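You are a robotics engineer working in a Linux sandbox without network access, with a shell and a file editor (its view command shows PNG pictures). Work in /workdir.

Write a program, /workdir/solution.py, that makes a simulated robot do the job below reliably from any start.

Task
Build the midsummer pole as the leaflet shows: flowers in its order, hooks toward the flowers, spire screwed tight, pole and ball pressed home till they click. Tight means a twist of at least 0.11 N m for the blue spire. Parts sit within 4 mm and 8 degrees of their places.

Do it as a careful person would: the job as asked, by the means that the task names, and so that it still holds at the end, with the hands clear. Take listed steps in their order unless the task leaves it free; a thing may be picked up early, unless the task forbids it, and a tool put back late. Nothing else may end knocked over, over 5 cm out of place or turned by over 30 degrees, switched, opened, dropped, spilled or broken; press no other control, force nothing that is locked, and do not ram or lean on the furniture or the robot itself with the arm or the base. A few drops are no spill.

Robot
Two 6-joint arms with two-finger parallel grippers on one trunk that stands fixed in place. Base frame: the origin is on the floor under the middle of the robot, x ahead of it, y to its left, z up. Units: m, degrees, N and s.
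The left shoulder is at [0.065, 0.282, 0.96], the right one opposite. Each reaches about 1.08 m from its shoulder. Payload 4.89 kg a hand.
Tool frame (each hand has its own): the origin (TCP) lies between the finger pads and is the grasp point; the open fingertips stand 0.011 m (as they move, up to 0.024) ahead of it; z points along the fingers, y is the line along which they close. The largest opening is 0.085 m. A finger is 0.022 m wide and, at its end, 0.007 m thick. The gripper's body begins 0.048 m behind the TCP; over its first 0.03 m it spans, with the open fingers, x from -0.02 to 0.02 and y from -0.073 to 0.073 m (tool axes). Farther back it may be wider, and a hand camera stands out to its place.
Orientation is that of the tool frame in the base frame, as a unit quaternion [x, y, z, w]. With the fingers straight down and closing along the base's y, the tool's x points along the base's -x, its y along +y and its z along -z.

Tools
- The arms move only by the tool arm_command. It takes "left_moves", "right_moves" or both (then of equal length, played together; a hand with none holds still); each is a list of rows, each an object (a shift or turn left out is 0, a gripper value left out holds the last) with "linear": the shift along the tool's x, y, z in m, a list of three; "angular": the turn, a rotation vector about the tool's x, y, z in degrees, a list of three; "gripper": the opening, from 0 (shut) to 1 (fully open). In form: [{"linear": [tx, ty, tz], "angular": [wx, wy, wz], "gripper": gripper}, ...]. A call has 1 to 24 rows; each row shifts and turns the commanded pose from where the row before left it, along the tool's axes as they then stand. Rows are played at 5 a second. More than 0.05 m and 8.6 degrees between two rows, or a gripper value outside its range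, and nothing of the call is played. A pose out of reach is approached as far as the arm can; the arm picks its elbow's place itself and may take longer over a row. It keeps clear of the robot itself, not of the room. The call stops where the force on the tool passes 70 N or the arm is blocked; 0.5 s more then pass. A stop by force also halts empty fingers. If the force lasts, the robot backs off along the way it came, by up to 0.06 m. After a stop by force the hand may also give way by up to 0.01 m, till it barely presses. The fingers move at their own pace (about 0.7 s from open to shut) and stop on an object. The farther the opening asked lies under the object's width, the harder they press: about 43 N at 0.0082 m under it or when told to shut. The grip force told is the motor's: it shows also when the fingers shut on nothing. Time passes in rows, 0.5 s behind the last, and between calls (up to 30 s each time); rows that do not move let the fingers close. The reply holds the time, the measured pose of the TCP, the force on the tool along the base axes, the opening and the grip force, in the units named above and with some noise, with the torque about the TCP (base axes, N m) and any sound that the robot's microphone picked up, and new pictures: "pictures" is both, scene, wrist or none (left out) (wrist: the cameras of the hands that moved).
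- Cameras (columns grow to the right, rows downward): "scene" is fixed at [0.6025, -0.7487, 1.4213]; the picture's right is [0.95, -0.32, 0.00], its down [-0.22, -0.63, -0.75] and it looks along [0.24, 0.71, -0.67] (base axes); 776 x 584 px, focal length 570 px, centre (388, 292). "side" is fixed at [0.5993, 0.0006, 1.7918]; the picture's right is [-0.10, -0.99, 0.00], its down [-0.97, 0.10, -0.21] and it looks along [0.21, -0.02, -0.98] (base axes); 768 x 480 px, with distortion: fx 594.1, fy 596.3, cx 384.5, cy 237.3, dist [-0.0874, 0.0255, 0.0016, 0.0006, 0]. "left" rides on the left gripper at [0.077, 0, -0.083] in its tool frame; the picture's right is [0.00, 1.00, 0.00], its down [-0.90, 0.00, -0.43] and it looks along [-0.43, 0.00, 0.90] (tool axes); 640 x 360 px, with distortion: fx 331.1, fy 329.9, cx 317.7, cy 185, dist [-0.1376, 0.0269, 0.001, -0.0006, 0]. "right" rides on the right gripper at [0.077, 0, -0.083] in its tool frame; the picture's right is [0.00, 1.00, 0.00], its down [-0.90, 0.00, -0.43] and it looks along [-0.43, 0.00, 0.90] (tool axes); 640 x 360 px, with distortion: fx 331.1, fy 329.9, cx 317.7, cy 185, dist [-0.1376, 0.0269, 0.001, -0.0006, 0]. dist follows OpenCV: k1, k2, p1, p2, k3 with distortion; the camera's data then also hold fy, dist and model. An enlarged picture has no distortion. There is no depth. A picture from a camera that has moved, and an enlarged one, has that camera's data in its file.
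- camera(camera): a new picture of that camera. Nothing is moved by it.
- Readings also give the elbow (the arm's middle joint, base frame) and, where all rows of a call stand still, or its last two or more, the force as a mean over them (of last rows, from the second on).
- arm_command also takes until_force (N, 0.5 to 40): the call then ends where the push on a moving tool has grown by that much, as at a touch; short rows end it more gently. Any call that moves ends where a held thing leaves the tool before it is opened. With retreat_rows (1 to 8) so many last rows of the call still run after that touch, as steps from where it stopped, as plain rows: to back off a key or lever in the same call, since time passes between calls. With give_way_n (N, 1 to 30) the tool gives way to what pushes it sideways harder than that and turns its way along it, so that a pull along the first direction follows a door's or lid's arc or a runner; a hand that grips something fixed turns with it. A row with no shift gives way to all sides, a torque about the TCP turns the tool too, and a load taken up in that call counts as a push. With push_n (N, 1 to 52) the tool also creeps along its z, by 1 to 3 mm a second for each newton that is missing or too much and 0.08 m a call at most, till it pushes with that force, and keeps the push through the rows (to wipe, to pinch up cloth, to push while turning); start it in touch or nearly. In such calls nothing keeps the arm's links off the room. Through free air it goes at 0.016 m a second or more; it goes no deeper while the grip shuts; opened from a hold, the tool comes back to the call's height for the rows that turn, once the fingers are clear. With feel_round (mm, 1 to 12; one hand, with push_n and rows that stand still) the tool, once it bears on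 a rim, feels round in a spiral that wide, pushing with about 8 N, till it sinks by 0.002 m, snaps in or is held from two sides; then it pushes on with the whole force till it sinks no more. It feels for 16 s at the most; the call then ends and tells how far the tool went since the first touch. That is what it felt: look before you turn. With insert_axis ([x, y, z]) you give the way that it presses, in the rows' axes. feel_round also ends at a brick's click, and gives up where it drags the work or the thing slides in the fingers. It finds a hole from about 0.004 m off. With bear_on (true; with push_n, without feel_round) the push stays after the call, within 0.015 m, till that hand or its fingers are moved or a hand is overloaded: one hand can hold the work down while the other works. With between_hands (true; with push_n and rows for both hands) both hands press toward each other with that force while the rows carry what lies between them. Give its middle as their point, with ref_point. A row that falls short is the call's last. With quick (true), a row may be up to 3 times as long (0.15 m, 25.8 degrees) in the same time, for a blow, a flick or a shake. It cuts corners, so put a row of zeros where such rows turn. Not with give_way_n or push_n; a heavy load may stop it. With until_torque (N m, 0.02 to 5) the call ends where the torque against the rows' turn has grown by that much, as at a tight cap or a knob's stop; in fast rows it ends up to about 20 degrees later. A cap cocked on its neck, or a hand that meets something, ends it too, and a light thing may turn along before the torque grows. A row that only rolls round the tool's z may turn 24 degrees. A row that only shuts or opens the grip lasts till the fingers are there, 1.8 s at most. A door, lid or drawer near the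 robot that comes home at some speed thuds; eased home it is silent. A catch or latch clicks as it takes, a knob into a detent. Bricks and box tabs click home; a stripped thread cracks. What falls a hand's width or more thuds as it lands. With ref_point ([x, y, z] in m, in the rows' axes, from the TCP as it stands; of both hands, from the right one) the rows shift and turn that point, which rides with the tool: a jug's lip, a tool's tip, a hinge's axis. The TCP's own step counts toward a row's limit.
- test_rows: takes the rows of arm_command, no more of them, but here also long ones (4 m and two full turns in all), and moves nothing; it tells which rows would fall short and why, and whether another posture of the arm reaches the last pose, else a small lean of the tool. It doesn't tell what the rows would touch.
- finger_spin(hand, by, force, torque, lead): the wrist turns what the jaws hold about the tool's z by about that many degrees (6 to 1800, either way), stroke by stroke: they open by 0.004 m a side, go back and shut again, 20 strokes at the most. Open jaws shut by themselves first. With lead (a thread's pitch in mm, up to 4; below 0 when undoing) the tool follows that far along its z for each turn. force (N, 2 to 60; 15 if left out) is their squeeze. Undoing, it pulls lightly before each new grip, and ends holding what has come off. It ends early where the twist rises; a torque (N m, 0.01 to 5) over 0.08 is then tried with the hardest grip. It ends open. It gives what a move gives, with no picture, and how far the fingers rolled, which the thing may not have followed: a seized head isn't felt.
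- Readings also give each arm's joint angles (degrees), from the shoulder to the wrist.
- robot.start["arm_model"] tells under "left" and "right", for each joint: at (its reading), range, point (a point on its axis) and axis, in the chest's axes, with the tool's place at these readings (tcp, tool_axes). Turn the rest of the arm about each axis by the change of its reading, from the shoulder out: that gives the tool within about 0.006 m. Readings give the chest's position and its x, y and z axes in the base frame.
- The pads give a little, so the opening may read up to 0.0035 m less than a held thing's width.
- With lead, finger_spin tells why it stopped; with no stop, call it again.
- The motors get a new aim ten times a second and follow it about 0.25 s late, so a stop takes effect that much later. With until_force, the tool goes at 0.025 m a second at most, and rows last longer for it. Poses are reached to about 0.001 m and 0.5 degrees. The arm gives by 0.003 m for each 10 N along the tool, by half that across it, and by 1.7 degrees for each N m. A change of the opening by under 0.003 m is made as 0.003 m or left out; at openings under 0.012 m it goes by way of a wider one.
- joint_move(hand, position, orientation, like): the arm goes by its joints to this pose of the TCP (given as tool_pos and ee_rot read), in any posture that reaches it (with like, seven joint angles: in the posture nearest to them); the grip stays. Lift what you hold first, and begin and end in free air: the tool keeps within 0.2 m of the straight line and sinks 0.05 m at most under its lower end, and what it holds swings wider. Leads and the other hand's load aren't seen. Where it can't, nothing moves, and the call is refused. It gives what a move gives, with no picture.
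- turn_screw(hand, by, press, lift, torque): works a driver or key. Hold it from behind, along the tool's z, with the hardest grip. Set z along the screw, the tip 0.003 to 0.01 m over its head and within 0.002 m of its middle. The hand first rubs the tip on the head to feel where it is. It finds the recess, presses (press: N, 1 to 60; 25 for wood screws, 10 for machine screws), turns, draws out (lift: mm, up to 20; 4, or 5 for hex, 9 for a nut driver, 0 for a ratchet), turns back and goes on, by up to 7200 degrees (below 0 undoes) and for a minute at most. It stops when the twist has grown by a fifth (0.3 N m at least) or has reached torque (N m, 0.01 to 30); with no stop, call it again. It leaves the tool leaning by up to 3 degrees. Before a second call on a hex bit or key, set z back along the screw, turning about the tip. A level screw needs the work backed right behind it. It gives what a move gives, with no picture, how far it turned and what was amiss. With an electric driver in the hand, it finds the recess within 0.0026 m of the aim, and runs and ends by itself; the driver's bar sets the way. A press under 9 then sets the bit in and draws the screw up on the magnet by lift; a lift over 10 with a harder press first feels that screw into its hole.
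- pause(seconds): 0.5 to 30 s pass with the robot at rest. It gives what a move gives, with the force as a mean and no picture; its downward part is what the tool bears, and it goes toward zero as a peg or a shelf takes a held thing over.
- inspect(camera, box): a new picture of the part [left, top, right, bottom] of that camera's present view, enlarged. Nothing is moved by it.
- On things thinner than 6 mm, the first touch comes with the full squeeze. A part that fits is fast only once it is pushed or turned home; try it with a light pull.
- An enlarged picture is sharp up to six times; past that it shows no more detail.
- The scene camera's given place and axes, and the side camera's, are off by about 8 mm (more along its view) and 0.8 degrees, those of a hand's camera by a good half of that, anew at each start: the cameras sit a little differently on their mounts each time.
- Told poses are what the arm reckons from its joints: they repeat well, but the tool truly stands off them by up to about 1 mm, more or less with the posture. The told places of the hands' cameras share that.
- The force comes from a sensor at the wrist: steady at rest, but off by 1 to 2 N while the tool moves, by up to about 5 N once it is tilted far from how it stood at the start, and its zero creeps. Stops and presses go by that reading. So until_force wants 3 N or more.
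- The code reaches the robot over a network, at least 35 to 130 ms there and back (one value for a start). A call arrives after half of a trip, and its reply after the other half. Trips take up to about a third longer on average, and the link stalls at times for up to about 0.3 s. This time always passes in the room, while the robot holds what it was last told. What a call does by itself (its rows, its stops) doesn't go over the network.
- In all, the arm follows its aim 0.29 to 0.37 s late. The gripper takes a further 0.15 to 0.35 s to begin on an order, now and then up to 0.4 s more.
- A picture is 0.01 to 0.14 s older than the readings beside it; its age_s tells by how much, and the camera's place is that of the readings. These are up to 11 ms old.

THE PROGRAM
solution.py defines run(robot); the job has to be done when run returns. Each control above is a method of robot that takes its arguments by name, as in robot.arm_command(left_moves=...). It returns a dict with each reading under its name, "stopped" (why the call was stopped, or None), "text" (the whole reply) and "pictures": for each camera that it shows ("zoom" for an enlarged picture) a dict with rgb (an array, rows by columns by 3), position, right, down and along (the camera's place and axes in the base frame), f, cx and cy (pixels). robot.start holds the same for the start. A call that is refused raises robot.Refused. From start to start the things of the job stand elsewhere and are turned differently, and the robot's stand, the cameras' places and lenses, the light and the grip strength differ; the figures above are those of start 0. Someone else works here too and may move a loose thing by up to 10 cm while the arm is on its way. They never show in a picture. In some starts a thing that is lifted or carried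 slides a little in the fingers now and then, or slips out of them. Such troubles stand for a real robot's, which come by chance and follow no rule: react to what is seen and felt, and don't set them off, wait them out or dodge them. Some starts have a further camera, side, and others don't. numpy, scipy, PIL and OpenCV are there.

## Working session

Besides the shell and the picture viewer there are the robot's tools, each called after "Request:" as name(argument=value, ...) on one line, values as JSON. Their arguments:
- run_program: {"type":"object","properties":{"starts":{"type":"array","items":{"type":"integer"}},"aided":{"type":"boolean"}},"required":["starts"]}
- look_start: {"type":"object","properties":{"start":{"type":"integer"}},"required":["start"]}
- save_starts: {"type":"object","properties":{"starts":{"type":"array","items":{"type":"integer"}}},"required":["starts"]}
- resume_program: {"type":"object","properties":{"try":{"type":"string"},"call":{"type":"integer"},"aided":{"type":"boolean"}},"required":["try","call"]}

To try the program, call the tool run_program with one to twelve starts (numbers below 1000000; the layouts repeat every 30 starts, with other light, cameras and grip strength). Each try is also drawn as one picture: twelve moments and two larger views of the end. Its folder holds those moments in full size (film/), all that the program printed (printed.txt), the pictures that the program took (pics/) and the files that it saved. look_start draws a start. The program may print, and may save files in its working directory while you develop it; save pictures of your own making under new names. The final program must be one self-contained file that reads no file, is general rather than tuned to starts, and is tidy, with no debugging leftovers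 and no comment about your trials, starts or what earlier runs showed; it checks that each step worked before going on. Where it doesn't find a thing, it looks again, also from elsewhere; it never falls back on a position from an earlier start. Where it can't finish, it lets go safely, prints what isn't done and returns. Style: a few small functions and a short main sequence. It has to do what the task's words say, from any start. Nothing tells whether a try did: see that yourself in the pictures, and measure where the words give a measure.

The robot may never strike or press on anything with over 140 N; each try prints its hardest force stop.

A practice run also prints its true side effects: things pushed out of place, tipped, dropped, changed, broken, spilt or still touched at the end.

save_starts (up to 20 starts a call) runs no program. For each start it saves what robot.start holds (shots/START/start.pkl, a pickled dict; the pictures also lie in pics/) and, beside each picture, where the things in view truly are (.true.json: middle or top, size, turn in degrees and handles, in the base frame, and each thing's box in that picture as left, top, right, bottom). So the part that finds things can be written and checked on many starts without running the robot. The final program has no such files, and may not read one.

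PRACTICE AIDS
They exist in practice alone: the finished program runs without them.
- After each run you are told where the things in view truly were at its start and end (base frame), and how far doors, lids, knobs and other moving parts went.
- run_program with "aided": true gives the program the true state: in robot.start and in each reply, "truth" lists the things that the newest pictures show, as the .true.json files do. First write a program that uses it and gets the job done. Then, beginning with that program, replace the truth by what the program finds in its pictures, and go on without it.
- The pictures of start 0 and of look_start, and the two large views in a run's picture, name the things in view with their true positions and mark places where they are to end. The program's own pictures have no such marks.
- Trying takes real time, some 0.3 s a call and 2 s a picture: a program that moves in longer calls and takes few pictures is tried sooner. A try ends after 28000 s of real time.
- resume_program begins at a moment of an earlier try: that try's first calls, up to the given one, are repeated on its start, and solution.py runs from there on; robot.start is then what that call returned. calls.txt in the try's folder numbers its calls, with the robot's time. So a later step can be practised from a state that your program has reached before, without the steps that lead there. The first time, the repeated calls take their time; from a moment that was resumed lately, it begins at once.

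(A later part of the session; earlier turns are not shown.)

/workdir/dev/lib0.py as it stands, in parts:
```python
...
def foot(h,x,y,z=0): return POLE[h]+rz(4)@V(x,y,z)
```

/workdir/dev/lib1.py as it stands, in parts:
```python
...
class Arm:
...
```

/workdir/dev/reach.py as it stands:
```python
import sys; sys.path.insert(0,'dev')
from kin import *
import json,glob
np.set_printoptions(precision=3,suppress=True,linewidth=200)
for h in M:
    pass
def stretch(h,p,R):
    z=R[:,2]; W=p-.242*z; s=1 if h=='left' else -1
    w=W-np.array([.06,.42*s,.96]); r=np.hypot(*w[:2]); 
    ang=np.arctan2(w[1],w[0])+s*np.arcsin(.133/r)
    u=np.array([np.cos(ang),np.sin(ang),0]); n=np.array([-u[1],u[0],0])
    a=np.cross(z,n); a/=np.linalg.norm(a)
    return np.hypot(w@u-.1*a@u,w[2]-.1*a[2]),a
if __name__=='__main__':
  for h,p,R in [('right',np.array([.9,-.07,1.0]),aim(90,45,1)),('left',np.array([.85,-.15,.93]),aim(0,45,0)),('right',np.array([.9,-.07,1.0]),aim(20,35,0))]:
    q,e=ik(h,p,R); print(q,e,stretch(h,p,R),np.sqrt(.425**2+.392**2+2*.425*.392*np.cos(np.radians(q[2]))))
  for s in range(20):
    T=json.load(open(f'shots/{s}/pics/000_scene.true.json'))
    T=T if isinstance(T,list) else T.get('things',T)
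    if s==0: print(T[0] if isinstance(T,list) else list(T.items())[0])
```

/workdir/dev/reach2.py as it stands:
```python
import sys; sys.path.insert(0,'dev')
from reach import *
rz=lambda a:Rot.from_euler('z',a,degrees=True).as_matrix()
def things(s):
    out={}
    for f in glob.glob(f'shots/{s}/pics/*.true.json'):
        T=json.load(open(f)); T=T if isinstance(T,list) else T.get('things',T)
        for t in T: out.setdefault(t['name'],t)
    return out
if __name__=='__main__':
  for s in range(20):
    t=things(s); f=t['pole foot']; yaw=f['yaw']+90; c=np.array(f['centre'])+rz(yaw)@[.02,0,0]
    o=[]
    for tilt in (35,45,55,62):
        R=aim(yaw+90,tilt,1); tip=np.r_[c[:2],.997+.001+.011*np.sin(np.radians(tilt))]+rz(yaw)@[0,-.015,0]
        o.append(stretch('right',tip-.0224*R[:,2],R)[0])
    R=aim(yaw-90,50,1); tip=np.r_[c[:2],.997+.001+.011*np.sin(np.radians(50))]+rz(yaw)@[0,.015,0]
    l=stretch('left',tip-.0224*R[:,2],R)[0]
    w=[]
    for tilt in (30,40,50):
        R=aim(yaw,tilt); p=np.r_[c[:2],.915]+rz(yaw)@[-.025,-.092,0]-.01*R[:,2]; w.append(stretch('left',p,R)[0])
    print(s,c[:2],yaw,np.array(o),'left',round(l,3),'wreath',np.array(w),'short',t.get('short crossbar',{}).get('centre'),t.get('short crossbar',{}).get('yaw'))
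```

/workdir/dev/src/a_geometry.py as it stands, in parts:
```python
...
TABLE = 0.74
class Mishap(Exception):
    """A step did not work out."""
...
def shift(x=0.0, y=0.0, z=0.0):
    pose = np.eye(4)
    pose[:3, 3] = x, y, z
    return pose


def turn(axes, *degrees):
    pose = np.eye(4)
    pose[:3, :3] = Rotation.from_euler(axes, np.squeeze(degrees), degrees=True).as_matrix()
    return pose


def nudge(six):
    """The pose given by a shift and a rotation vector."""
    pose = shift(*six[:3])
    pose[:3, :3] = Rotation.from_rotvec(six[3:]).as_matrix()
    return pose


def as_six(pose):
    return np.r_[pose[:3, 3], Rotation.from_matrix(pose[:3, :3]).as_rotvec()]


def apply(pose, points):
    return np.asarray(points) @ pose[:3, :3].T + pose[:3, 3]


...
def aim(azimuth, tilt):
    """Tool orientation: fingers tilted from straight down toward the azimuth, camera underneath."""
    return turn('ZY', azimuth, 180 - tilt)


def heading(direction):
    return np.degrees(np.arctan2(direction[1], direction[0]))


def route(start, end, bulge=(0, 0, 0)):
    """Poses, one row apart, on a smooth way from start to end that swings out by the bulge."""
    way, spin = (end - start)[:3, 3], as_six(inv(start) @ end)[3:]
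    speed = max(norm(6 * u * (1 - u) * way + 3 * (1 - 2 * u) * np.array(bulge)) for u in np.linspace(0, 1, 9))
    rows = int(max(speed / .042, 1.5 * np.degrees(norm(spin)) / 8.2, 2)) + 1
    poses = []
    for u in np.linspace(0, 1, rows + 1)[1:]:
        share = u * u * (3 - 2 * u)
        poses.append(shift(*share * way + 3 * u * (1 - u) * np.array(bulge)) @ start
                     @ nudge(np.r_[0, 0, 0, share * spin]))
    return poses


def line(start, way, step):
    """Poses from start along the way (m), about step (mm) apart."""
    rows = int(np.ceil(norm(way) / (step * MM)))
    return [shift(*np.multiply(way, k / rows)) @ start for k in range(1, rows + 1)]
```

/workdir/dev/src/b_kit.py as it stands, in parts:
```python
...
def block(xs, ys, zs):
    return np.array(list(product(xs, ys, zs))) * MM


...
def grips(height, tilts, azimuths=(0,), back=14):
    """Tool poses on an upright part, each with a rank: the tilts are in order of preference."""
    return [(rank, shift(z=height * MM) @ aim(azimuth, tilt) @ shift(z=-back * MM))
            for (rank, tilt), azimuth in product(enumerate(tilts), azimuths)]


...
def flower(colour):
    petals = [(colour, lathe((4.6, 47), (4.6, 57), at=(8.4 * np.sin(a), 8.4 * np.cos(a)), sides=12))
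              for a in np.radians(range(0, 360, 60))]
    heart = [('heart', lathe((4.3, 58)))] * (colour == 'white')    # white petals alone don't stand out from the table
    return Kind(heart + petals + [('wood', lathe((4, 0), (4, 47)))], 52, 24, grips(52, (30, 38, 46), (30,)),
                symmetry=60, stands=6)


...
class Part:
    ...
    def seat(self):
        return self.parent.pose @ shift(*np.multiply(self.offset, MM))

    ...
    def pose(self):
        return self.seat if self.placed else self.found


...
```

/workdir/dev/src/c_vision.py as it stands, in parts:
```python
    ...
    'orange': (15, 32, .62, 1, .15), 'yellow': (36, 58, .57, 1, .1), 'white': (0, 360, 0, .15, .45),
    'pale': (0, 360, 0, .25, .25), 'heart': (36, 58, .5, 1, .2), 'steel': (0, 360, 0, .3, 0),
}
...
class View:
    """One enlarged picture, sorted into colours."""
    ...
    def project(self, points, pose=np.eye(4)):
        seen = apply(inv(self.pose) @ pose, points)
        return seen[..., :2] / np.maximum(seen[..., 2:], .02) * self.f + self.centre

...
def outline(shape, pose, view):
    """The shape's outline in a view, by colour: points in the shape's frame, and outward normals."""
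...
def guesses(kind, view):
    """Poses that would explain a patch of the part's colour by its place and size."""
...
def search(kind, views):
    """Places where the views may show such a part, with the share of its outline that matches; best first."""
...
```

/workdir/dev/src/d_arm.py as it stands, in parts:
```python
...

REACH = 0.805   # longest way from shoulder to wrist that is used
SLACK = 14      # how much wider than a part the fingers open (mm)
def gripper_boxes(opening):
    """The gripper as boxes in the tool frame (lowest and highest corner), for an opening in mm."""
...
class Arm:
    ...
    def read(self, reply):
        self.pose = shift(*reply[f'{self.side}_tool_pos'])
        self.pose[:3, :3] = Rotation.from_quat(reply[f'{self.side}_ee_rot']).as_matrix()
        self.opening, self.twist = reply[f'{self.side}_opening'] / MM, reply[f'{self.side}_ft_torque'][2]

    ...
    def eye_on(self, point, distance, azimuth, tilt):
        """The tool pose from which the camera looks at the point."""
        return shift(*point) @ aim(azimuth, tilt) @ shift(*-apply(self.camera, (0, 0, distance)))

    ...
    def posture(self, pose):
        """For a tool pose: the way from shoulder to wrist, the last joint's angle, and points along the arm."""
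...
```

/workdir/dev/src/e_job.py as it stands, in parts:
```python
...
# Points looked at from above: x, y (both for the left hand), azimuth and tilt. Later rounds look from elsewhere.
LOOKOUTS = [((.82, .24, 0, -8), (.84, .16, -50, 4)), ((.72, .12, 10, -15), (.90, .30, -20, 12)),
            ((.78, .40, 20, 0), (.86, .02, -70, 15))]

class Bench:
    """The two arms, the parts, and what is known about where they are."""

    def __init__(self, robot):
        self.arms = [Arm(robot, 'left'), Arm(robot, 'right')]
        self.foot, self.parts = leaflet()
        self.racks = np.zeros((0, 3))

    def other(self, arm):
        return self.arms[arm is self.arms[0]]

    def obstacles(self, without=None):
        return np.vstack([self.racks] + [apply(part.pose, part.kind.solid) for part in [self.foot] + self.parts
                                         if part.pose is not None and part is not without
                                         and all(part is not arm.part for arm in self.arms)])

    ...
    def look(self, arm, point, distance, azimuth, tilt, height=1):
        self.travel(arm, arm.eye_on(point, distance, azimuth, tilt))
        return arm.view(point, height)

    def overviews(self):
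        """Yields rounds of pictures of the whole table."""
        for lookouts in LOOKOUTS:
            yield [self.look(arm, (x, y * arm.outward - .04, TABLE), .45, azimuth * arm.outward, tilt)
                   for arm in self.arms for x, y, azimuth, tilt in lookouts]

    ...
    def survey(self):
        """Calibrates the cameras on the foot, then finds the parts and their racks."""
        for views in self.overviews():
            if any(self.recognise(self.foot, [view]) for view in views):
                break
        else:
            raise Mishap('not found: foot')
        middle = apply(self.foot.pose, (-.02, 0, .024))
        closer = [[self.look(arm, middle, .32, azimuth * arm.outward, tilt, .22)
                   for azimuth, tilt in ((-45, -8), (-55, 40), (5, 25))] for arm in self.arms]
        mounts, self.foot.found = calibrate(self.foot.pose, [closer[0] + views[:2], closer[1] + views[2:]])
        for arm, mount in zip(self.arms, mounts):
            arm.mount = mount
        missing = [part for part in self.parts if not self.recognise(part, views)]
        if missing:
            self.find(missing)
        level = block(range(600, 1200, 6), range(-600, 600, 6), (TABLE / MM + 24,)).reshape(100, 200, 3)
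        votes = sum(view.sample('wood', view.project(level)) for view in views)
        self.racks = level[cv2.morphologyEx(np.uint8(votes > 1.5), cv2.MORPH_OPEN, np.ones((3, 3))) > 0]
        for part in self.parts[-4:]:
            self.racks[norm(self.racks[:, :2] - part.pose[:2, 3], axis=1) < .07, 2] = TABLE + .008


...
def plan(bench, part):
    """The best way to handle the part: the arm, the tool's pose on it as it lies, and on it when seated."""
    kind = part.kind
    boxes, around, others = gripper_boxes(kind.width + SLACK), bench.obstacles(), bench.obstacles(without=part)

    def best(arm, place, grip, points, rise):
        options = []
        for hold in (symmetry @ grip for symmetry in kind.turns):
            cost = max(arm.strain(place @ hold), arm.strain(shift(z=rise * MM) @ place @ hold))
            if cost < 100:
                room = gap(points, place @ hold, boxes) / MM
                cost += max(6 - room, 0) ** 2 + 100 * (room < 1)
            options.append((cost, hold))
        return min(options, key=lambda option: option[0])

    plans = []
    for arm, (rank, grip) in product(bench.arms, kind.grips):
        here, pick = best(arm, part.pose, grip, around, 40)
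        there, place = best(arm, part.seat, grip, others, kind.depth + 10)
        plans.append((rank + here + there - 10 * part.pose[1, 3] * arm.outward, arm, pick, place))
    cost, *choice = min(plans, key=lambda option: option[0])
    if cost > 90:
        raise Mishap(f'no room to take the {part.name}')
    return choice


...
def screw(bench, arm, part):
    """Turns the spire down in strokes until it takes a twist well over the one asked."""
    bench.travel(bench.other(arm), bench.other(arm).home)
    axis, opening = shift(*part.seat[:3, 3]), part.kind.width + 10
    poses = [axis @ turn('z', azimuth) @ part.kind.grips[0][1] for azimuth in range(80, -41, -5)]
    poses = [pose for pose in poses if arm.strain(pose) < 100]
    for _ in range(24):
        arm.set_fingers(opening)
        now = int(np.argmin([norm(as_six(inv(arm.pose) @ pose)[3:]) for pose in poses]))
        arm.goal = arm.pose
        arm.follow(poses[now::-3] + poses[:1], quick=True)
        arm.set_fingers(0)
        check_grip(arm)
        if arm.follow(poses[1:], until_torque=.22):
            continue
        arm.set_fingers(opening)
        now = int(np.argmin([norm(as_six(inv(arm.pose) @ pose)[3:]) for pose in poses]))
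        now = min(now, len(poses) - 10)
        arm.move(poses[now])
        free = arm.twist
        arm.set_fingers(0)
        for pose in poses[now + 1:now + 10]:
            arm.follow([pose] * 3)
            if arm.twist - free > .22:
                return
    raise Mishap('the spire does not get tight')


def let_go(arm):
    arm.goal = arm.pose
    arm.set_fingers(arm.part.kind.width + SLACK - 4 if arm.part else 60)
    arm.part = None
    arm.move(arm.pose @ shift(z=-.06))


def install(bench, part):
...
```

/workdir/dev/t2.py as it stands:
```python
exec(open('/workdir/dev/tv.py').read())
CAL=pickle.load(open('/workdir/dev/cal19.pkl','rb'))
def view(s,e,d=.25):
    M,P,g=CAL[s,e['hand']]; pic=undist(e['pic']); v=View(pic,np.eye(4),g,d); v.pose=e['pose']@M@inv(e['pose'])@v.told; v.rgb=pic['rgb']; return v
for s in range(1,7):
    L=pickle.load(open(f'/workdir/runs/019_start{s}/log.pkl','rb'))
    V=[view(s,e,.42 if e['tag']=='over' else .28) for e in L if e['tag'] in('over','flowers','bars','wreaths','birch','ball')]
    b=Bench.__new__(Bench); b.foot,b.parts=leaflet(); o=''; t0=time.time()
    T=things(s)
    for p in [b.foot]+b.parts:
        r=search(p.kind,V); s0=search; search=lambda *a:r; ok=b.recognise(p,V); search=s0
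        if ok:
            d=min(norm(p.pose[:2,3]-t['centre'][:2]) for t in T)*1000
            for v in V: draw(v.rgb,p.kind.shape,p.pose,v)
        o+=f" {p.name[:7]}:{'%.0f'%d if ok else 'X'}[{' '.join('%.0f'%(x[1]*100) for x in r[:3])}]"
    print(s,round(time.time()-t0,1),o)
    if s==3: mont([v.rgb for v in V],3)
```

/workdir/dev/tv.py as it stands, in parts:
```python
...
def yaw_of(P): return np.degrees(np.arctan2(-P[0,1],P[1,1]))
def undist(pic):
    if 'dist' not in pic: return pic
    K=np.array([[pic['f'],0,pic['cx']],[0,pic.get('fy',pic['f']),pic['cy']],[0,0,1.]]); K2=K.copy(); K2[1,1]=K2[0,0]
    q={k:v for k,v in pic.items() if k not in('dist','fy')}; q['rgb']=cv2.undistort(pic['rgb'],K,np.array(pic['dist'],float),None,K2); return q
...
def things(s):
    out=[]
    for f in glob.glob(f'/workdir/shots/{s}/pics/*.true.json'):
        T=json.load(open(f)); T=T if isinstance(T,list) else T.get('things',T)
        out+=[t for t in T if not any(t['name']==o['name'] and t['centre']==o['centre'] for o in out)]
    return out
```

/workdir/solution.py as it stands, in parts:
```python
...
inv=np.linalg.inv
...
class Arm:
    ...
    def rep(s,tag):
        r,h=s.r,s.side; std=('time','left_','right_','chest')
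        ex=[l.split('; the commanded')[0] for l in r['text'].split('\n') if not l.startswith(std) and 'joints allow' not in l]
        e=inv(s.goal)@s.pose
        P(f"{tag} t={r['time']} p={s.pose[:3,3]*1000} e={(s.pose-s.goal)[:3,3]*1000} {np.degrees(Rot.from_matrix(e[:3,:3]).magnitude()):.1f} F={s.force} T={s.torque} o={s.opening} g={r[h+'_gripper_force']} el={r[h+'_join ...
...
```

View /workdir/dev/m1.png

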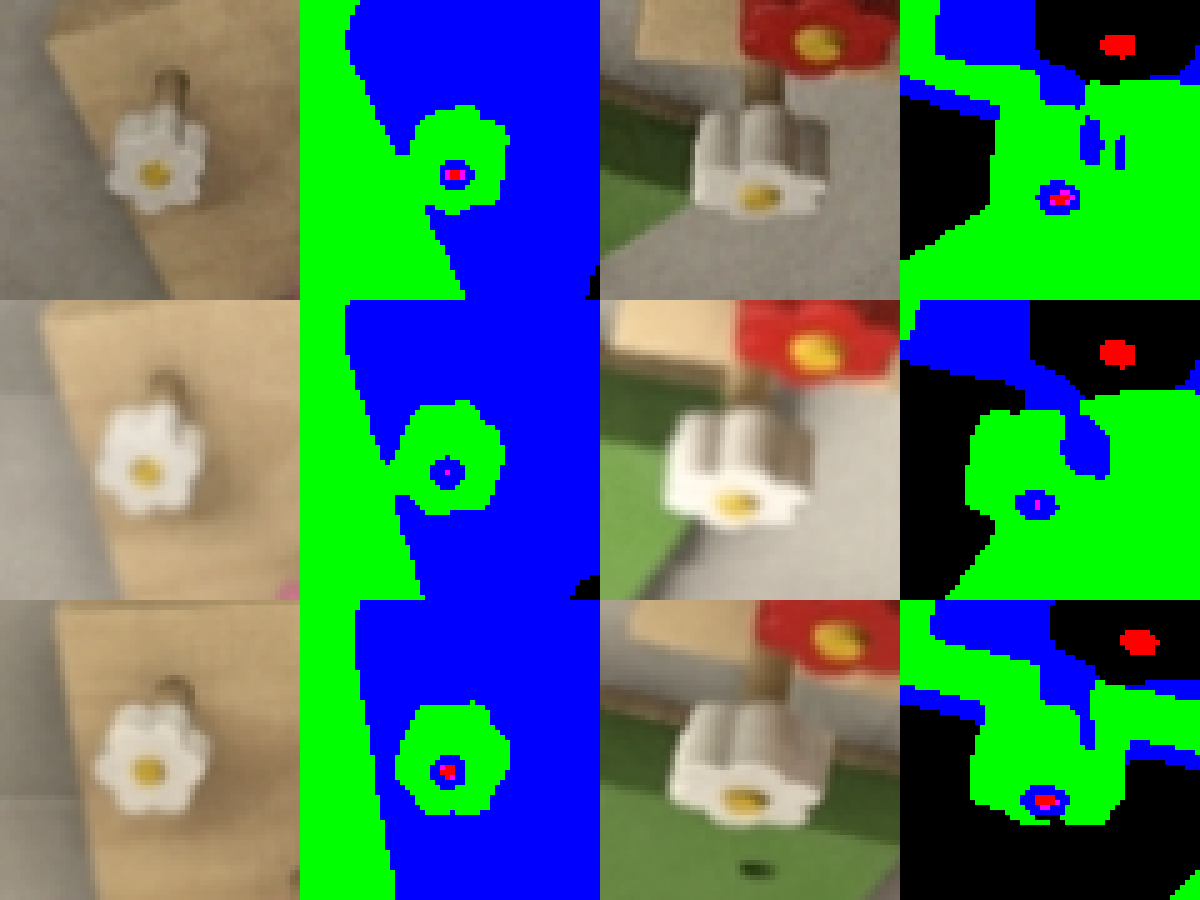

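```bash
cd /workdir; sed -i "s/'heart': (36, 58, .5, 1, .2)/'heart': (36, 60, .3, 1, .2)/" dev/src/c_vision.py
cat > dev/t2b.py <<'E'
exec(open('/workdir/dev/t2.py').read().split('for s in range')[0])
XY={}
for s in range(1,7):
    L=pickle.load(open(f'/workdir/runs/019_start{s}/log.pkl','rb'))
    V=[view(s,e,.42 if e['tag']=='over' else .28) for e in L if e['tag'] in('over','flowers')]; o=''
    for t in things(s):
        if 'flower' in t['name']:
            r=search(flower(t['name'].split()[0]),V); o+=f" {t['name'][:3]} {r[0][1]:.2f} {norm(r[0][0][:2,3]-t['centre'][:2])*1000:.0f} {(yaw_of(r[0][0])-t['yaw']-90+30)%60-30:4.0f} |"
    print(s,o)
E
python dev/t2b.py
cat > dev/fake.py <<'E'
# kinematic dry run: no pictures, parts known exactly
exec(open('/workdir/dev/tv.py').read())
def layout(s):
    T=things(s); out={}; P=lambda t,z,x=0:shift(*t['centre'][:2],z)@turn('z',t['yaw']+90)@shift(x)
    S=pickle.load(open(f'/workdir/shots/{s}/start.pkl','rb'))
    w={'large':[],'small':[]}
    for t in T:
        n=t['name']
        if 'flower' in n: out[n]=P(t,.746)
        elif 'wreath' in n: w[n.split()[0]].append(P(t,.746))
        elif 'crossbar' in n: out[n.split()[0]+' bar']=P(t,.74,.015)
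        elif 'sleeve' in n: out['sleeve']=P(t,.74)
        elif 'foot' in n: out['foot']=P(t,.74,.02)
        elif 'birch' in n: B=P(t,.746); out['left birch']=B; out['right birch']=B@shift(0,-.075); out['pole']=B@shift(0,-.155); rack=apply(B,block(range(-45,46,6),range(-190,36,6),(18,)))
    for k in w:
        for side,p in zip(('left','right'),w[k]): out[f'{k} {side} wreath']=p
    pic=S['pictures']['scene']; v=View(undist(pic),np.eye(4),None,1.)
    for n,K in(('spire',SPIRE),('ball',BALL)):
        G=[g for g in guesses(K,v) if .6<g[0,3]<.9 and abs(g[1,3])<.25 and all(norm(v.project([0,0,.015],g)-v.project([0,0,.052],p))>9 for m,p in out.items() if 'flower' in m)]
        out[n]=min(G,key=lambda g:g[0,3]) if G else shift(.7,-.05+.07*(n=='ball'),.74)
        if not G: print('no',n)
    return S,out,rack
class Fake:
    class Refused(Exception): pass
    def __init__(s,S): s.start=S; s.r={k:v for k,v in S.items() if k.startswith(('left_','right_'))}; s.t=0; s.tw=0; s.bad=set()
    def arm_command(s,**k):
        h='left' if 'left_moves' in k else 'right'; arm=B.arms[h=='right']; P=arm.pose; s.t+=.6
        for r in k[h+'_moves']:
            q=3 if k.get('quick') else 1
            assert norm(r['linear'])<=.05*q and norm(r['angular'])<=8.6*q,r
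            P=P@nudge(np.r_[r['linear'],np.radians(r['angular'])]); s.t+=max(.2,norm(r['linear'])/.025*('until_force' in k))
            if 'gripper' in r: s.r[h+'_opening']=r['gripper']*.085 or CUR.kind.width*MM; s.t+=.5
            st,roll,pts=arm.posture(P); o=B.other(arm); d=norm(pts[:,None]-o.posture(o.pose)[2],axis=2).min()
            if st>.812: s.bad.add(f'reach {h} {CUR.name}')
            if abs(roll)>172: s.bad.add(f'roll {h} {CUR.name}')
            if d<.16: s.bad.add(f'arms {h} {CUR.name}')
            g=gap(B.obstacles(without=CUR),P,gripper_boxes(s.r[h+'_opening']/MM)); s.g=min(s.g,g)
        s.r[h+'_tool_pos']=P[:3,3]; s.r[h+'_ee_rot']=Rotation.from_matrix(P[:3,:3]).as_quat()
        s.tw+='until_torque' in k
        s.r[h+'_ft_torque']=[0,0,(s.tw>9)*(s.r[h+'_opening']<.03)]
        return dict(s.r,stopped='x' if s.tw>9 and 'until_torque' in k else None,text='heard: snap'*(k.get('until_force',0)>17))
Arm.view=lambda *a:None
fit_resting=lambda k,g,v:(g,[1])
measure=lambda b,a,p,g:g
def desc(P): z=P[:3,2]; return '%.0f/%.0f%s'%(heading(z),np.degrees(np.arccos(-z[2])),'^'*(P[2,0]>0))
_plan=plan
def plan(b,p):
    global LAST; r=_plan(b,p); LAST=f"{p.name[:6]}:{r[0].side[0]} {desc(p.pose@r[1])}>{desc(p.seat@r[2])}"; return r
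for s in map(int,sys.argv[1:]):
    S,out,rack=layout(s); R=Fake(S); B=Bench(R); B.racks=rack; t0=time.time(); o=[]
    for p in [B.foot]+B.parts: p.found=out.get(p.name)
    CUR=B.foot; R.g=1
    for v in B.overviews(): pass
    for arm in B.arms:
        for az,t in CALIBRATION: B.look(arm,apply(B.foot.pose,(-.02,0,.024)),.32,az*arm.outward,t)
    o.append(f'survey g{R.g*1000:.0f}')
    for CUR in B.parts:
        if CUR.found is None: continue
        R.g=1
        try: install(B,CUR); o.append(LAST+f' g{R.g*1000:.0f}')
        except Mishap as e: o.append(f'!!{e}'); CUR.placed=True
    print(s,f'sim {R.t:.0f} cpu {time.time()-t0:.0f}',R.bad,' | '.join(o),flush=True)
E
python - <<'E'
p='/workdir/dev/src/e_job.py'; s=open(p).read()
s=s.replace("for azimuth, tilt in ((-45, -8), (-55, 40), (5, 25))]","for azimuth, tilt in CALIBRATION]")
s=s.replace("\n\n\nclass Bench","\nCALIBRATION = ((-45, -8), (-55, 40), (5, 25))     # azimuths and tilts from which the foot is looked at\n\n\nclass Bench")
open(p,'w').write(s)
E
export OMP_NUM_THREADS=1 OPENBLAS_NUM_THREADS=1; time python dev/fake.py 0 1
```

```text
1  whi 0.62 1    4 | blu 0.82 1   -3 | yel 0.89 1    0 | pin 0.77 0    5 | red 0.59 1    9 | pur 0.83 1    4 | ora 0.88 1   -1 |
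2  whi 0.68 2   -0 | blu 0.85 2   -1 | yel 0.83 4   -0 | pin 0.85 2   -3 | red 0.59 3    2 | pur 0.79 3    0 | ora 0.83 3   -2 |
3  whi 0.29 379   27 | blu 0.78 2   -8 | yel 0.93 1   -1 | pin 0.72 3   -1 | red 0.52 2    8 | pur 0.74 2   -0 | ora 0.89 1   -2 |
4  whi 0.66 0    4 | blu 0.61 0   -0 | yel 0.92 0    0 | pin 0.73 1   -7 | red 0.58 0  -14 | pur 0.72 1   -8 | ora 0.58 1    2 |
5  whi 0.71 1    2 | blu 0.85 2    3 | yel 0.92 0    1 | pin 0.74 3    4 | red 0.71 1    4 | pur 0.78 1    1 | ora 0.86 1   -0 |
6  whi 0.73 1   -1 | blu 0.86 2    1 | yel 0.96 1    0 | pin 0.84 2   -3 | red 0.65 1    8 | pur 0.88 1    1 | ora 0.87 1   -1 |Traceback (most recent call last):
  File "/workdir/dev/fake.py", line 60, in <module>
    try: install(B,CUR); o.append(LAST+f' g{R.g*1000:.0f}')
         ~~~~~~~^^^^^^^
  File "sol", line 810, in install
  File "sol", line 670, in pick
  File "/workdir/dev/fake.py", line 48, in plan
    global LAST; r=_plan(b,p); LAST=f"{p.name[:6]}:{r[0].side[0]} {desc(p.pose@r[1])}>{desc(p.seat@r[2])}"; return r
                                                                   ~~~~^^^^^^^^^^^^^
  File "/workdir/dev/fake.py", line 45, in desc
    def desc(P): z=P[:3,2]; return '%.0f/%.0f%s'%(heading(z),np.degrees(np.arccos(-z[2])),'^'*(P[2,0]>0))
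                                                                                          ~~~^^~~~~~~~~~
TypeError: can't multiply sequence by non-int of type 'numpy.bool'

real	0m1.747s
user	0m1.686s
sys	0m0.055s
```

```bash
cd /workdir; sed -i "s/'^'\*(P\[2,0\]>0)/'^'*int(P[2,0]>0)/" dev/fake.py; export OMP_NUM_THREADS=1 OPENBLAS_NUM_THREADS=1; (python dev/fake.py 0 1 > /tmp/f0.txt 2>&1 &  python dev/fake.py 2 7 > /tmp/f1.txt 2>&1; wait); cat /tmp/f0.txt /tmp/f1.txt
```

```text
0 sim 708 cpu 10 {'reach left foot', 'reach right foot'} survey g30 | white :l 20/30>-26/30 g9 | blue f:l 20/30>-86/30 g7 | yellow:l 20/30>-86/30 g7 | pink f:l 20/30>-86/30 g7 | red fl:l 20/30>-86/30 g7 | purple:l 20/38>-86/38 g5 | orange:l 20/38>-86/38 g5 | left b:r 4/35>19/35 g16 | right :r 4/35>4/35 g6 | pole:r 4/46>4/46 g23 | long b:l -91/55^>-86/55^ g6 | sleeve:r -3/35>19/35 g5 | !!no room to take the short bar | spire:r 18/33>64/33 g2 | ball:r 31/35>19/35 g3 | large :l 3/40>4/40 g2 | large :l 3/40>4/40 g1 | small :l 3/52>4/52 g1 | small :l 3/52>4/52 g1
1 sim 704 cpu 8 {'reach left foot', 'reach right foot'} survey g30 | white :l -11/30>-36/30 g8 | blue f:l -11/30>-96/30 g7 | yellow:l -11/30>-96/30 g7 | pink f:l -11/30>-96/30 g7 | red fl:l -11/30>-96/30 g7 | purple:l -11/30>-96/30 g7 | orange:l -11/30>-96/30 g7 | left b:r -1/35>24/35 g19 | right :r -1/35>9/35 g18 | pole:r 14/46>-6/46 g23 | long b:r 89/45^>84/45^ g6 | sleeve:r -14/35>9/35 g5 | short :r 95/45^>84/45^ g6 | spire:r 10/33>69/33 g2 | ball:r 17/35>9/35 g3 | large :l -4/40>-6/40 g2 | large :l -4/40>-6/40 g1 | small :l -4/52>-6/52 g1 | small :l -4/52>-6/52 g1
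2 sim 730 cpu 9 {'reach left foot', 'reach right foot'} survey g30 | white :l -33/30>-39/30 g8 | blue f:l 27/30>-99/30 g7 | yellow:l 27/30>-99/30 g7 | pink f:l -33/30>-99/30 g7 | red fl:l 27/30>-99/30 g7 | purple:l 27/30>-99/30 g7 | orange:l 27/30>-99/30 g7 | left b:r 6/35>21/35 g16 | right :r -9/35>6/35 g18 | pole:r 6/46>-9/46 g23 | long b:r 99/45^>81/45^ g6 | sleeve:r -7/35>21/35 g4 | short :r 68/45^>81/45^ g6 | spire:r 12/33>66/33 g2 | ball:l -21/35>-24/35 g3 | large :l -9/40>-9/40 g1 | large :l -9/40>-9/40 g1 | small :l -9/52>-9/52 g1 | small :l -9/52>-9/52 g1
7 sim 668 cpu 10 {'roll left sleeve', 'reach left foot', 'reach right foot'} survey g30 | white :l 14/30>-15/30 g9 | blue f:l 14/30>-75/30 g7 | yellow:l 14/30>-75/30 g7 | pink f:l 14/30>-75/30 g7 | red fl:l 14/30>-75/30 g7 | purple:l 14/30>-75/30 g7 | orange:l 14/38>-75/38 g5 | left b:r -1/35>30/35 g16 | right :r -1/35>15/35 g6 | pole:r -1/46>15/46 g20 | long b:l -84/45^>-75/45^ g7 | sleeve:r -8/35>15/35 g6 | !!no room to take the short bar | spire:l -37/33>-60/33 g2 | ball:r 23/35>15/35 g4 | large :l 7/40>15/40 g1 | large :l 7/46>15/46 g2 | small :l 7/52>15/52 g1 | small :l 7/52>15/52 g1
```

```bash
cd /workdir; python - <<'E'
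p='dev/src/a_geometry.py'; s=open(p).read()
a=s.index("    way, spin = (end - start)"); b=s.index("def line(")
s=s[:a]+'''    way, bulge, down = (end - start)[:3, 3], np.array(bulge), aim(0, 0)
    first, last = (Rotation.from_matrix((pose @ down)[:3, :3]).as_euler('ZXY', degrees=True) for pose in (start, end))
    speed = max(norm(6 * u * (1 - u) * way + 3 * (1 - 2 * u) * bulge) for u in np.linspace(0, 1, 9))
    rows = int(max(speed / .045, 1.5 * norm(last - first) / 7.5, 1)) + 1
    poses = []
    for u in np.linspace(0, 1, rows + 1)[1:]:
        share = u * u * (3 - 2 * u)
        poses.append(shift(*start[:3, 3] + share * way + 3 * u * (1 - u) * bulge)
                     @ turn('ZXY', first + share * (last - first)) @ down)
    return poses


'''+s[b:]
open(p,'w').write(s)
p='dev/src/d_arm.py'; s=open(p).read()
s=s.replace("REACH = 0.805","REACH = 0.812")
open(p,'w').write(s)
p='dev/src/e_job.py'; s=open(p).read()
s=s.replace("part.seat, grip, others, kind.depth + 10)","part.seat, grip, others, kind.depth + 3)")
s=s.replace("turn('z', azimuth) @ part.kind.grips[0][1] for azimuth in range(80, -41, -5)]","turn('z', azimuth - 20 * arm.outward) @ part.kind.grips[0][1] for azimuth in range(60, -61, -5)]")
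open(p,'w').write(s)
E
cat > dev/t6.py <<'E'
sys_argv=[]; import sys; sys.argv=sys.argv[:1]
exec(open('/workdir/dev/fake.py').read())
S,out,rack=layout(0); B=Bench(Fake(S))
for arm in B.arms:
    for x,y,az,t in [(.82,.24,0,-8),(.84,.16,-50,4),(.72,.12,10,-15),(.9,.3,-20,12),(.78,.4,20,0),(.86,.02,-70,15),(.76,.24,0,-12),(.92,.24,0,4),(.84,.26,-40,6),(.8,.05,-20,0)]:
        P=arm.eye_on((x,y*arm.outward-.04,TABLE),.45,az*arm.outward,t); print(arm.side,(x,y,az,t),P[:3,3],'%.3f %.0f'%arm.posture(P)[:2])
    for az,t in [(-45,-8),(-35,-8),(-55,40),(5,25),(-20,-5),(-70,30)]:
        print(az,t,['%.3f'%arm.posture(arm.eye_on((x,y,.764),.32,az*arm.outward,t))[0] for x,y in((.9,-.075),(.9,-.03),(.84,-.05))],arm.eye_on((.9,-.05,.764),.32,az*arm.outward,t)[:3,3])
E
python dev/t6.py; python dev/reach2.py | cut -c1-110
```

```text
left (0.82, 0.24, 0, -8) [0.75 0.2  1.08] 0.743 -7
left (0.84, 0.16, -50, 4) [0.75 0.23 1.05] 0.677 46
left (0.72, 0.12, 10, -15) [0.69 0.08 1.08] 0.761 -25
left (0.9, 0.3, -20, 12) [0.73 0.32 1.03] 0.590 24
left (0.78, 0.4, 20, 0) [0.67 0.32 1.06] 0.610 -17
left (0.86, 0.02, -70, 15) [0.79 0.16 1.02] 0.688 64
left (0.76, 0.24, 0, -12) [0.71 0.2  1.08] 0.731 -7
left (0.92, 0.24, 0, 4) [0.78 0.2  1.05] 0.706 -7
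left (0.84, 0.26, -40, 6) [0.73 0.32 1.05] 0.627 44
left (0.8, 0.05, -20, 0) [0.69 0.05 1.06] 0.708 0
-45 -8 ['0.909', '0.888', '0.847'] [ 0.88 -0.03  0.98]
-35 -8 ['0.909', '0.888', '0.847'] [ 0.87 -0.03  0.98]
-55 40 ['0.588', '0.574', '0.522'] [0.8  0.1  0.88]
5 25 ['0.700', '0.671', '0.639'] [ 0.76 -0.06  0.92]
-20 -5 ['0.885', '0.863', '0.823'] [ 0.86 -0.03  0.97]
-70 30 ['0.687', '0.675', '0.623'] [0.85 0.1  0.91]
right (0.82, 0.24, 0, -8) [ 0.75 -0.28  1.08] 0.727 1
right (0.84, 0.16, -50, 4) [ 0.75 -0.31  1.05] 0.663 -53
right (0.72, 0.12, 10, -15) [ 0.69 -0.15  1.08] 0.735 19
right (0.9, 0.3, -20, 12) [ 0.73 -0.4   1.03] 0.587 -32
right (0.78, 0.4, 20, 0) [ 0.67 -0.4   1.06] 0.604 9
right (0.86, 0.02, -70, 15) [ 0.79 -0.24  1.02] 0.673 -71
right (0.76, 0.24, 0, -12) [ 0.71 -0.28  1.08] 0.715 1
right (0.92, 0.24, 0, 4) [ 0.78 -0.28  1.05] 0.689 1
right (0.84, 0.26, -40, 6) [ 0.73 -0.4   1.05] 0.623 -51
right (0.8, 0.05, -20, 0) [ 0.69 -0.13  1.06] 0.676 -6
-45 -8 ['0.845', '0.862', '0.802'] [ 0.88 -0.07  0.98]
-35 -8 ['0.845', '0.863', '0.803'] [ 0.87 -0.07  0.98]
-55 40 ['0.550', '0.558', '0.494'] [ 0.8  -0.2   0.88]
5 25 ['0.613', '0.637', '0.578'] [ 0.76 -0.04  0.92]
-20 -5 ['0.821', '0.838', '0.778'] [ 0.86 -0.06  0.97]
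-70 30 ['0.656', '0.662', '0.600'] [ 0.85 -0.2   0.91]
0 [ 0.919 -0.051] 4.0 [0.826 0.814 0.804 0.798] left 0.797 wreath [0.826 0.803 0.787] short [0.827, -0.269, 0.
1 [ 0.888 -0.049] -6.0 [0.767 0.747 0.729 0.719] left 0.806 wreath [0.774 0.747 0.729] short [0.832, -0.307, 0
2 [ 0.882 -0.059] -9.0 [0.751 0.729 0.71  0.699] left 0.815 wreath [0.767 0.74  0.721] short [0.843, -0.28, 0.
3 [ 0.868 -0.05 ] 5.0 [0.782 0.77  0.759 0.754] left 0.746 wreath [0.79  0.767 0.751] short [0.826, -0.315, 0.
4 [ 0.878 -0.049] -2.0 [0.77  0.752 0.737 0.727] left 0.781 wreath [0.777 0.751 0.734] short [0.796, -0.309, 0
5 [ 0.908 -0.054] -11.0 [0.771 0.748 0.729 0.717] left 0.847 wreath [0.779 0.751 0.731] short [0.789, -0.297, 
6 [ 0.865 -0.072] 1.0 [0.762 0.748 0.736 0.728] left 0.764 wreath [0.79  0.766 0.75 ] short [0.858, -0.311, 0.
7 [ 0.885 -0.042] 15.0 [0.832 0.828 0.827 0.828] left 0.729 wreath [0.827 0.807 0.794] short [0.832, -0.31, 0.
8 [ 0.905 -0.047] -7.0 [0.781 0.76  0.742 0.731] left 0.826 wreath [0.783 0.756 0.738] short [0.828, -0.27, 0.
9 [ 0.876 -0.055] -5.0 [0.758 0.738 0.721 0.711] left 0.792 wreath [0.771 0.744 0.727] short [0.824, -0.285, 0
10 [ 0.903 -0.071] -1.0 [0.792 0.776 0.763 0.755] left 0.806 wreath [0.813 0.788 0.771] short [0.815, -0.278, 
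11 [ 0.864 -0.047] -5.0 [0.748 0.729 0.711 0.7  ] left 0.779 wreath [0.756 0.73  0.712] short [0.94, -0.312, 0
12 [ 0.913 -0.047] 5.0 [0.824 0.813 0.803 0.798] left 0.787 wreath [0.822 0.799 0.783] short [0.894, -0.284, 0
13 [ 0.885 -0.068] 1.0 [0.782 0.768 0.755 0.748] left 0.781 wreath [0.802 0.778 0.762] short [0.826, -0.278, 0
14 [ 0.902 -0.031] 4.0 [0.814 0.801 0.789 0.783] left 0.776 wreath [0.801 0.777 0.761] short [0.797, -0.312, 0
15 [ 0.872 -0.045] 0.0 [0.771 0.755 0.74  0.732] left 0.766 wreath [0.775 0.75  0.734] short [0.875, -0.258, 0
16 [ 0.88  -0.052] 2.0 [0.783 0.769 0.756 0.749] left 0.768 wreath [0.792 0.767 0.751] short [0.861, -0.3, 0.7
17 [ 0.907 -0.059] 3.0 [0.81  0.797 0.787 0.781] left 0.792 wreath [0.819 0.796 0.78 ] short [0.835, -0.317, 0
18 [ 0.871 -0.049] 4.0 [0.782 0.769 0.758 0.752] left 0.752 wreath [0.788 0.765 0.749] short [0.797, -0.287, 0
19 [ 0.909 -0.053] -11.0 [0.772 0.749 0.73  0.719] left 0.847 wreath [0.779 0.751 0.732] short [0.863, -0.28, 
```

```bash
cd /workdir; python - <<'E'
p='dev/src/e_job.py'; s=open(p).read()
a=s.index("LOOKOUTS ="); b=s.index("     # azimuths and tilts from")
s=s[:a]+'''LOOKOUTS = [((.84, .27, -45, 6), (.98, .27, 0, 8), (.77, .20, 0, -12)),
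            ((.72, .08, 10, -12), (.90, .36, -20, 10), (.88, .02, -70, 15))]
CALIBRATION = ((-20, 8), (15, 30), (-60, 40))'''+s[b:]
s=s.replace("[closer[0] + views[:2], closer[1] + views[2:]]","[closer[0] + views[:3], closer[1] + views[3:]]")
open(p,'w').write(s)
E
cat > dev/z_dev.py <<'E'


# ======== development wrapper (not part of the final program)
import pickle as _pk, sys as _sys, time as _time, traceback as _tb
np.set_printoptions(precision=1, suppress=True, linewidth=220)
_OUT = open('out.txt', 'w'); _REC = []; _ST = dict(n=OPTS.get('call', 0), t=0, part='survey', quiet=0)
def _P(*a): print(*a, file=_OUT, flush=True)
def _yaw(P): return np.degrees(np.arctan2(-P[0, 1], P[1, 1]))
def _d(A, B):
    D = as_six(inv(A) @ B); return f'{(B-A)[:3,3]*1000} {np.degrees(A[:3,:3]@D[3:])}'
def _desc(P): z = P[:3, 2]; return '%.0f/%.0f%s' % (heading(z), np.degrees(np.arccos(-z[2])), '^' * int(P[2, 0] > 0))
def _who():
    f = _sys._getframe(2); o = []
    while f and len(o) < 2:
        if f.f_code.co_name not in ('follow', 'move', 'call', '<listcomp>', '<genexpr>', 'wrapped'): o.append(f.f_code.co_name)
        f = f.f_back
    return '<'.join(o)
class _Proxy:
    def __init__(s, r): s.r = r; s.start = r.start; s.Refused = r.Refused
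    def __getattr__(s, name):
        def call(**k):
            r = getattr(s.r, name)(**k); _ST['n'] += 1
            if name == 'inspect': _ST['pic'] = r['pictures']['zoom']
            elif 'time' in r:
                h = 'left' if 'left_moves' in k else 'right'; _ST['t'] = r['time']
                ex = [l.split('; the commanded')[0][:150] for l in r['text'].split('\n') if not l.startswith(('time', 'left_', 'right_', 'chest')) and 'joints allow' not in l]
                _P(f"  {_ST['n']} t={r['time']} {h[0]} {_who()} n={len(k.get(h+'_moves',()))} p={np.array(r[h+'_tool_pos'])*1000} F={np.array(r[h+'_ft_force'])} Tz={r[h+'_ft_torque'][2]} o={r[h+'_opening']*1000:.1f}", *ex)
            return r
        return call
_View = View
class View(_View):
    def __init__(s, picture, *a):
        super().__init__(picture, *a); s.n = _ST['n']; s.canvas = picture['rgb'].copy(); s.k = 0; s.name = f"v{s.n:03d}_{_ST['part'].replace(' ','')}.jpg"
        s.meta = dict(n=s.n, pic={k: v for k, v in picture.items() if k != 'rgb'}, grey=s.grey, distance=s.pixel * s.f)
        cv2.imwrite(s.name, s.canvas[::-1, ::-1, ::-1])
def _draw(shape, pose, v, col):
    for c, p, n in outline(shape, pose, v):
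        for u in v.project(p, pose): cv2.circle(v.canvas, tuple(np.int32(u * 16).tolist()), 6, col, -1, cv2.LINE_AA, 4)
    cv2.imwrite(v.name, v.canvas[::-1, ::-1, ::-1], [1, 92])
_fit, _search, _rest, _measure, _plan, _install, _cal, _recognise = fit, search, fit_resting, measure, plan, install, calibrate, Bench.recognise
def fit(shape, guess, views, frame, freedom, *a):
    pose, sh = _fit(shape, guess, views, frame, freedom, *a)
    if not _ST['quiet']:
        _P(f"    fit {shape[0][0]} {[v.n for v in views]} {_d(guess,pose)} {np.array(sh)*100}")
        if len(views) == 1 or freedom[2]:
            for v in views: _draw(shape, pose, v, (255, 0, 255) if freedom[2] else (0, 255, 255))
    return pose, sh
def _quiet(f, *a):
    _ST['quiet'] += 1
    try: return f(*a)
    finally: _ST['quiet'] -= 1
def _note(what, views, **k): _REC.append(dict(what=what, part=_ST['part'], views=[dict(v.meta, pose=v.pose) for v in views], **k))
def search(kind, views):
    r = _quiet(_search, kind, views); _ST['r'] = r; return r
def fit_resting(kind, guess, views):
    pose, sh = _quiet(_rest, kind, guess, views)
    if not _ST['quiet']:
        _P(f"    rest {views[0].n} {_d(guess,pose)} {np.array(sh)*100}"); _draw(kind.shape, pose, views[0], (255, 0, 255)); _note('rest', views, guess=guess, pose=pose)
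    return pose, sh
def _recog(s, part, views):
    ok = _recognise(s, part, views); _note('search', views, name=part.name, pose=part.found)
    _P(f"  recognise {part.name}", *((part.found[:3, 3] * 1000, '%.0f' % _yaw(part.found), _desc(part.found @ aim(0, 0))) if ok else ('NO',)), [int(x[1] * 100) for x in _ST['r'][:5]])
    if ok:
        for v in views: _draw(part.kind.shape, part.found, v, (255, 0, 255))
    return ok
Bench.recognise = _recog
def calibrate(foot, vv):
    for k, v in enumerate(vv): _note('cal', v, arm=k, guess=foot)
    m, P = _cal(foot, vv); _P('  calibrate', *[as_six(x) * 1000 for x in m], P[:3, 3] * 1000, _yaw(P))
    for v in sum(vv, []): _draw(FOOT.shape, P, v, (0, 255, 255))
    return m, P
_view = Arm.view
def _v(s, *a):
    v = _view(s, *a); _ST.setdefault('views', []).append(dict(v.meta, pose=v.pose)); return v
Arm.view = _v
def measure(bench, arm, part, guess, *a):
    _ST['views'] = []; rec = dict(what='measure', part=part.name, guess=guess, parent=part.parent.pose, seat=part.seat, tool=arm.pose, views=_ST['views']); _REC.append(rec)
    rec['pose'] = r = _measure(bench, arm, part, guess, *a); _P('   measure vs seat', _d(part.seat, r)); return r
def plan(bench, part, *a):
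    t = _time.time(); r = _plan(bench, part, *a)
    if not a: _P(f"   plan {r[0].side} {_desc(part.pose@r[1])} > {_desc(part.seat@r[2])} cpu {_time.time()-t:.1f}")
    return r
def _save(bench):
    _pk.dump(_REC, open('rec.pkl', 'wb'))
    _pk.dump(dict(racks=bench.racks, parts={p.name: (p.found, p.placed) for p in [bench.foot] + bench.parts}, arms=[(a.mount, a.grey) for a in bench.arms]), open(f"state{_ST['n']:03d}.pkl", 'wb'))
def install(bench, part):
    _ST['part'] = part.name; _ST['bench'] = bench
    if part.placed or _ST.get('over') or any(k in part.name for k in OPTS.get('skip', ())): return
    _save(bench); _P(f"== {part.name} after call {_ST['n']} t={_ST['t']}")
    try: _install(bench, part)
    except Mishap as e:
        _P('!! MISHAP', e)
        if not OPTS.get('go_on') or part.kind in (POLE, LONG_BAR, SLEEVE, SHORT_BAR, SPIRE): raise
        for arm in bench.arms:
            if arm.part: let_go(arm)
        part.placed = True
    _ST['over'] = part.name == OPTS.get('stop')
_Mishap = Mishap.__init__
def _mi(s, *a): _Mishap(s, *a); _P('! mishap:', *a)
Mishap.__init__ = _mi
if 'state' in OPTS:
    def _load(s):
        S = _pk.load(open(OPTS['state'], 'rb')); s.racks = S['racks']
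        for p in [s.foot] + s.parts: p.found, p.placed = S['parts'][p.name]
        for a, x in zip(s.arms, S['arms']): a.mount, a.grey = x
    Bench.survey = _load
_run = run
def run(robot):
    t = _time.time()
    if 'state' in OPTS:
        S0 = _pk.load(open(OPTS['state'].rsplit('/', 1)[0] + '/start.pkl', 'rb')); cur = dict(robot.start)
        init = Arm.__init__
        def _init(s, r, side):
            r.start = S0; init(s, r, side); s.read(cur); s.goal = s.pose
        Arm.__init__ = _init
    else: S0 = {k: v for k, v in robot.start.items() if k != 'truth'}
    _pk.dump(S0, open('start.pkl', 'wb'))
    try: _run(_Proxy(robot))
    except Exception: _P(_tb.format_exc()); print(_tb.format_exc()[-400:])
    if 'bench' in _ST: _save(_ST['bench'])
    _P(f"END t={_ST['t']} real={_time.time()-t:.0f}")
E
cat > dev/build.sh <<'E'
#!/bin/bash
# build.sh            -> clean solution.py ; build.sh "dict(...)" -> with the development wrapper
cd /workdir; cat dev/src/[a-y]_*.py > solution.py
if [ -n "$1" ]; then printf '\n\nOPTS = %s\n' "$1" >> solution.py; cat dev/z_dev.py >> solution.py; fi
python -m py_compile solution.py && wc -l solution.py
E
chmod +x dev/build.sh; export OMP_NUM_THREADS=1 OPENBLAS_NUM_THREADS=1; (python dev/fake.py 0 12 > /tmp/f0.txt 2>&1 &  python dev/fake.py 3 5 > /tmp/f1.txt 2>&1; wait); cat /tmp/f0.txt /tmp/f1.txt | sed 's/white.*orange/../' ; dev/build.sh "dict(skip=('pink','red','purple','orange','right birch','large right','small left'), go_on=1)"
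```

```text
0 sim 690 cpu 10 set() survey g30 | ..:l 20/38>-86/38 g5 | left b:r 4/35>19/35 g16 | right :r 4/35>4/35 g6 | pole:r 4/46>4/46 g23 | long b:r 89/55^>94/55^ g6 | sleeve:r -3/35>19/35 g5 | short :r 88/55^>94/55^ g2 | spire:r 18/33>64/33 g2 | ball:l -14/35>-26/35 g2 | large :l 3/40>4/40 g1 | large :l 3/40>4/40 g2 | small :l 3/52>4/52 g1 | small :l 3/52>4/52 g1
12 sim 688 cpu 8 set() survey g30 | ..:l -21/38>-85/38 g5 | left b:r 3/43>20/43 g16 | right :r 3/35>5/35 g6 | pole:r 3/46>5/46 g23 | long b:r 91/55^>95/55^ g6 | sleeve:r -1/35>20/35 g5 | short :r 87/55^>95/55^ g7 | spire:r 19/33>80/33 g2 | ball:l -24/35>-25/35 g2 | large :l -17/40>5/40 g2 | large :l -17/40>5/40 g1 | small :l -17/52>5/52 g1 | small :l -17/52>5/52 g1
3 sim 685 cpu 9 set() survey g30 | ..:l -20/30>-85/30 g7 | left b:r 10/35>20/35 g16 | right :r 10/35>5/35 g6 | pole:r 10/46>5/46 g23 | long b:r 88/45^>95/45^ g6 | sleeve:r 5/35>20/35 g5 | short :r 100/45^>95/45^ g6 | spire:r 18/33>80/33 g2 | ball:l -22/35>-25/35 g2 | large :l -6/40>5/40 g1 | large :l -6/40>5/40 g2 | small :l -6/52>5/52 g1 | small :l -6/52>5/52 g1
5 sim 693 cpu 8 set() survey g30 | ..:l 32/38>-101/38 g5 | left b:r 5/35>19/35 g19 | right :r -10/35>4/35 g21 | pole:r -25/46>34/46 g5 | long b:r 94/45^>79/45^ g6 | sleeve:r -9/35>19/35 g4 | short :r 87/45^>79/45^ g6 | spire:r 23/33>64/33 g2 | ball:l -23/35>-26/35 g3 | large :l -10/40>-11/40 g2 | large :l -10/40>-11/40 g1 | small :l -10/52>-11/52 g1 | small :l -10/52>-11/52 g1
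962 solution.py
```

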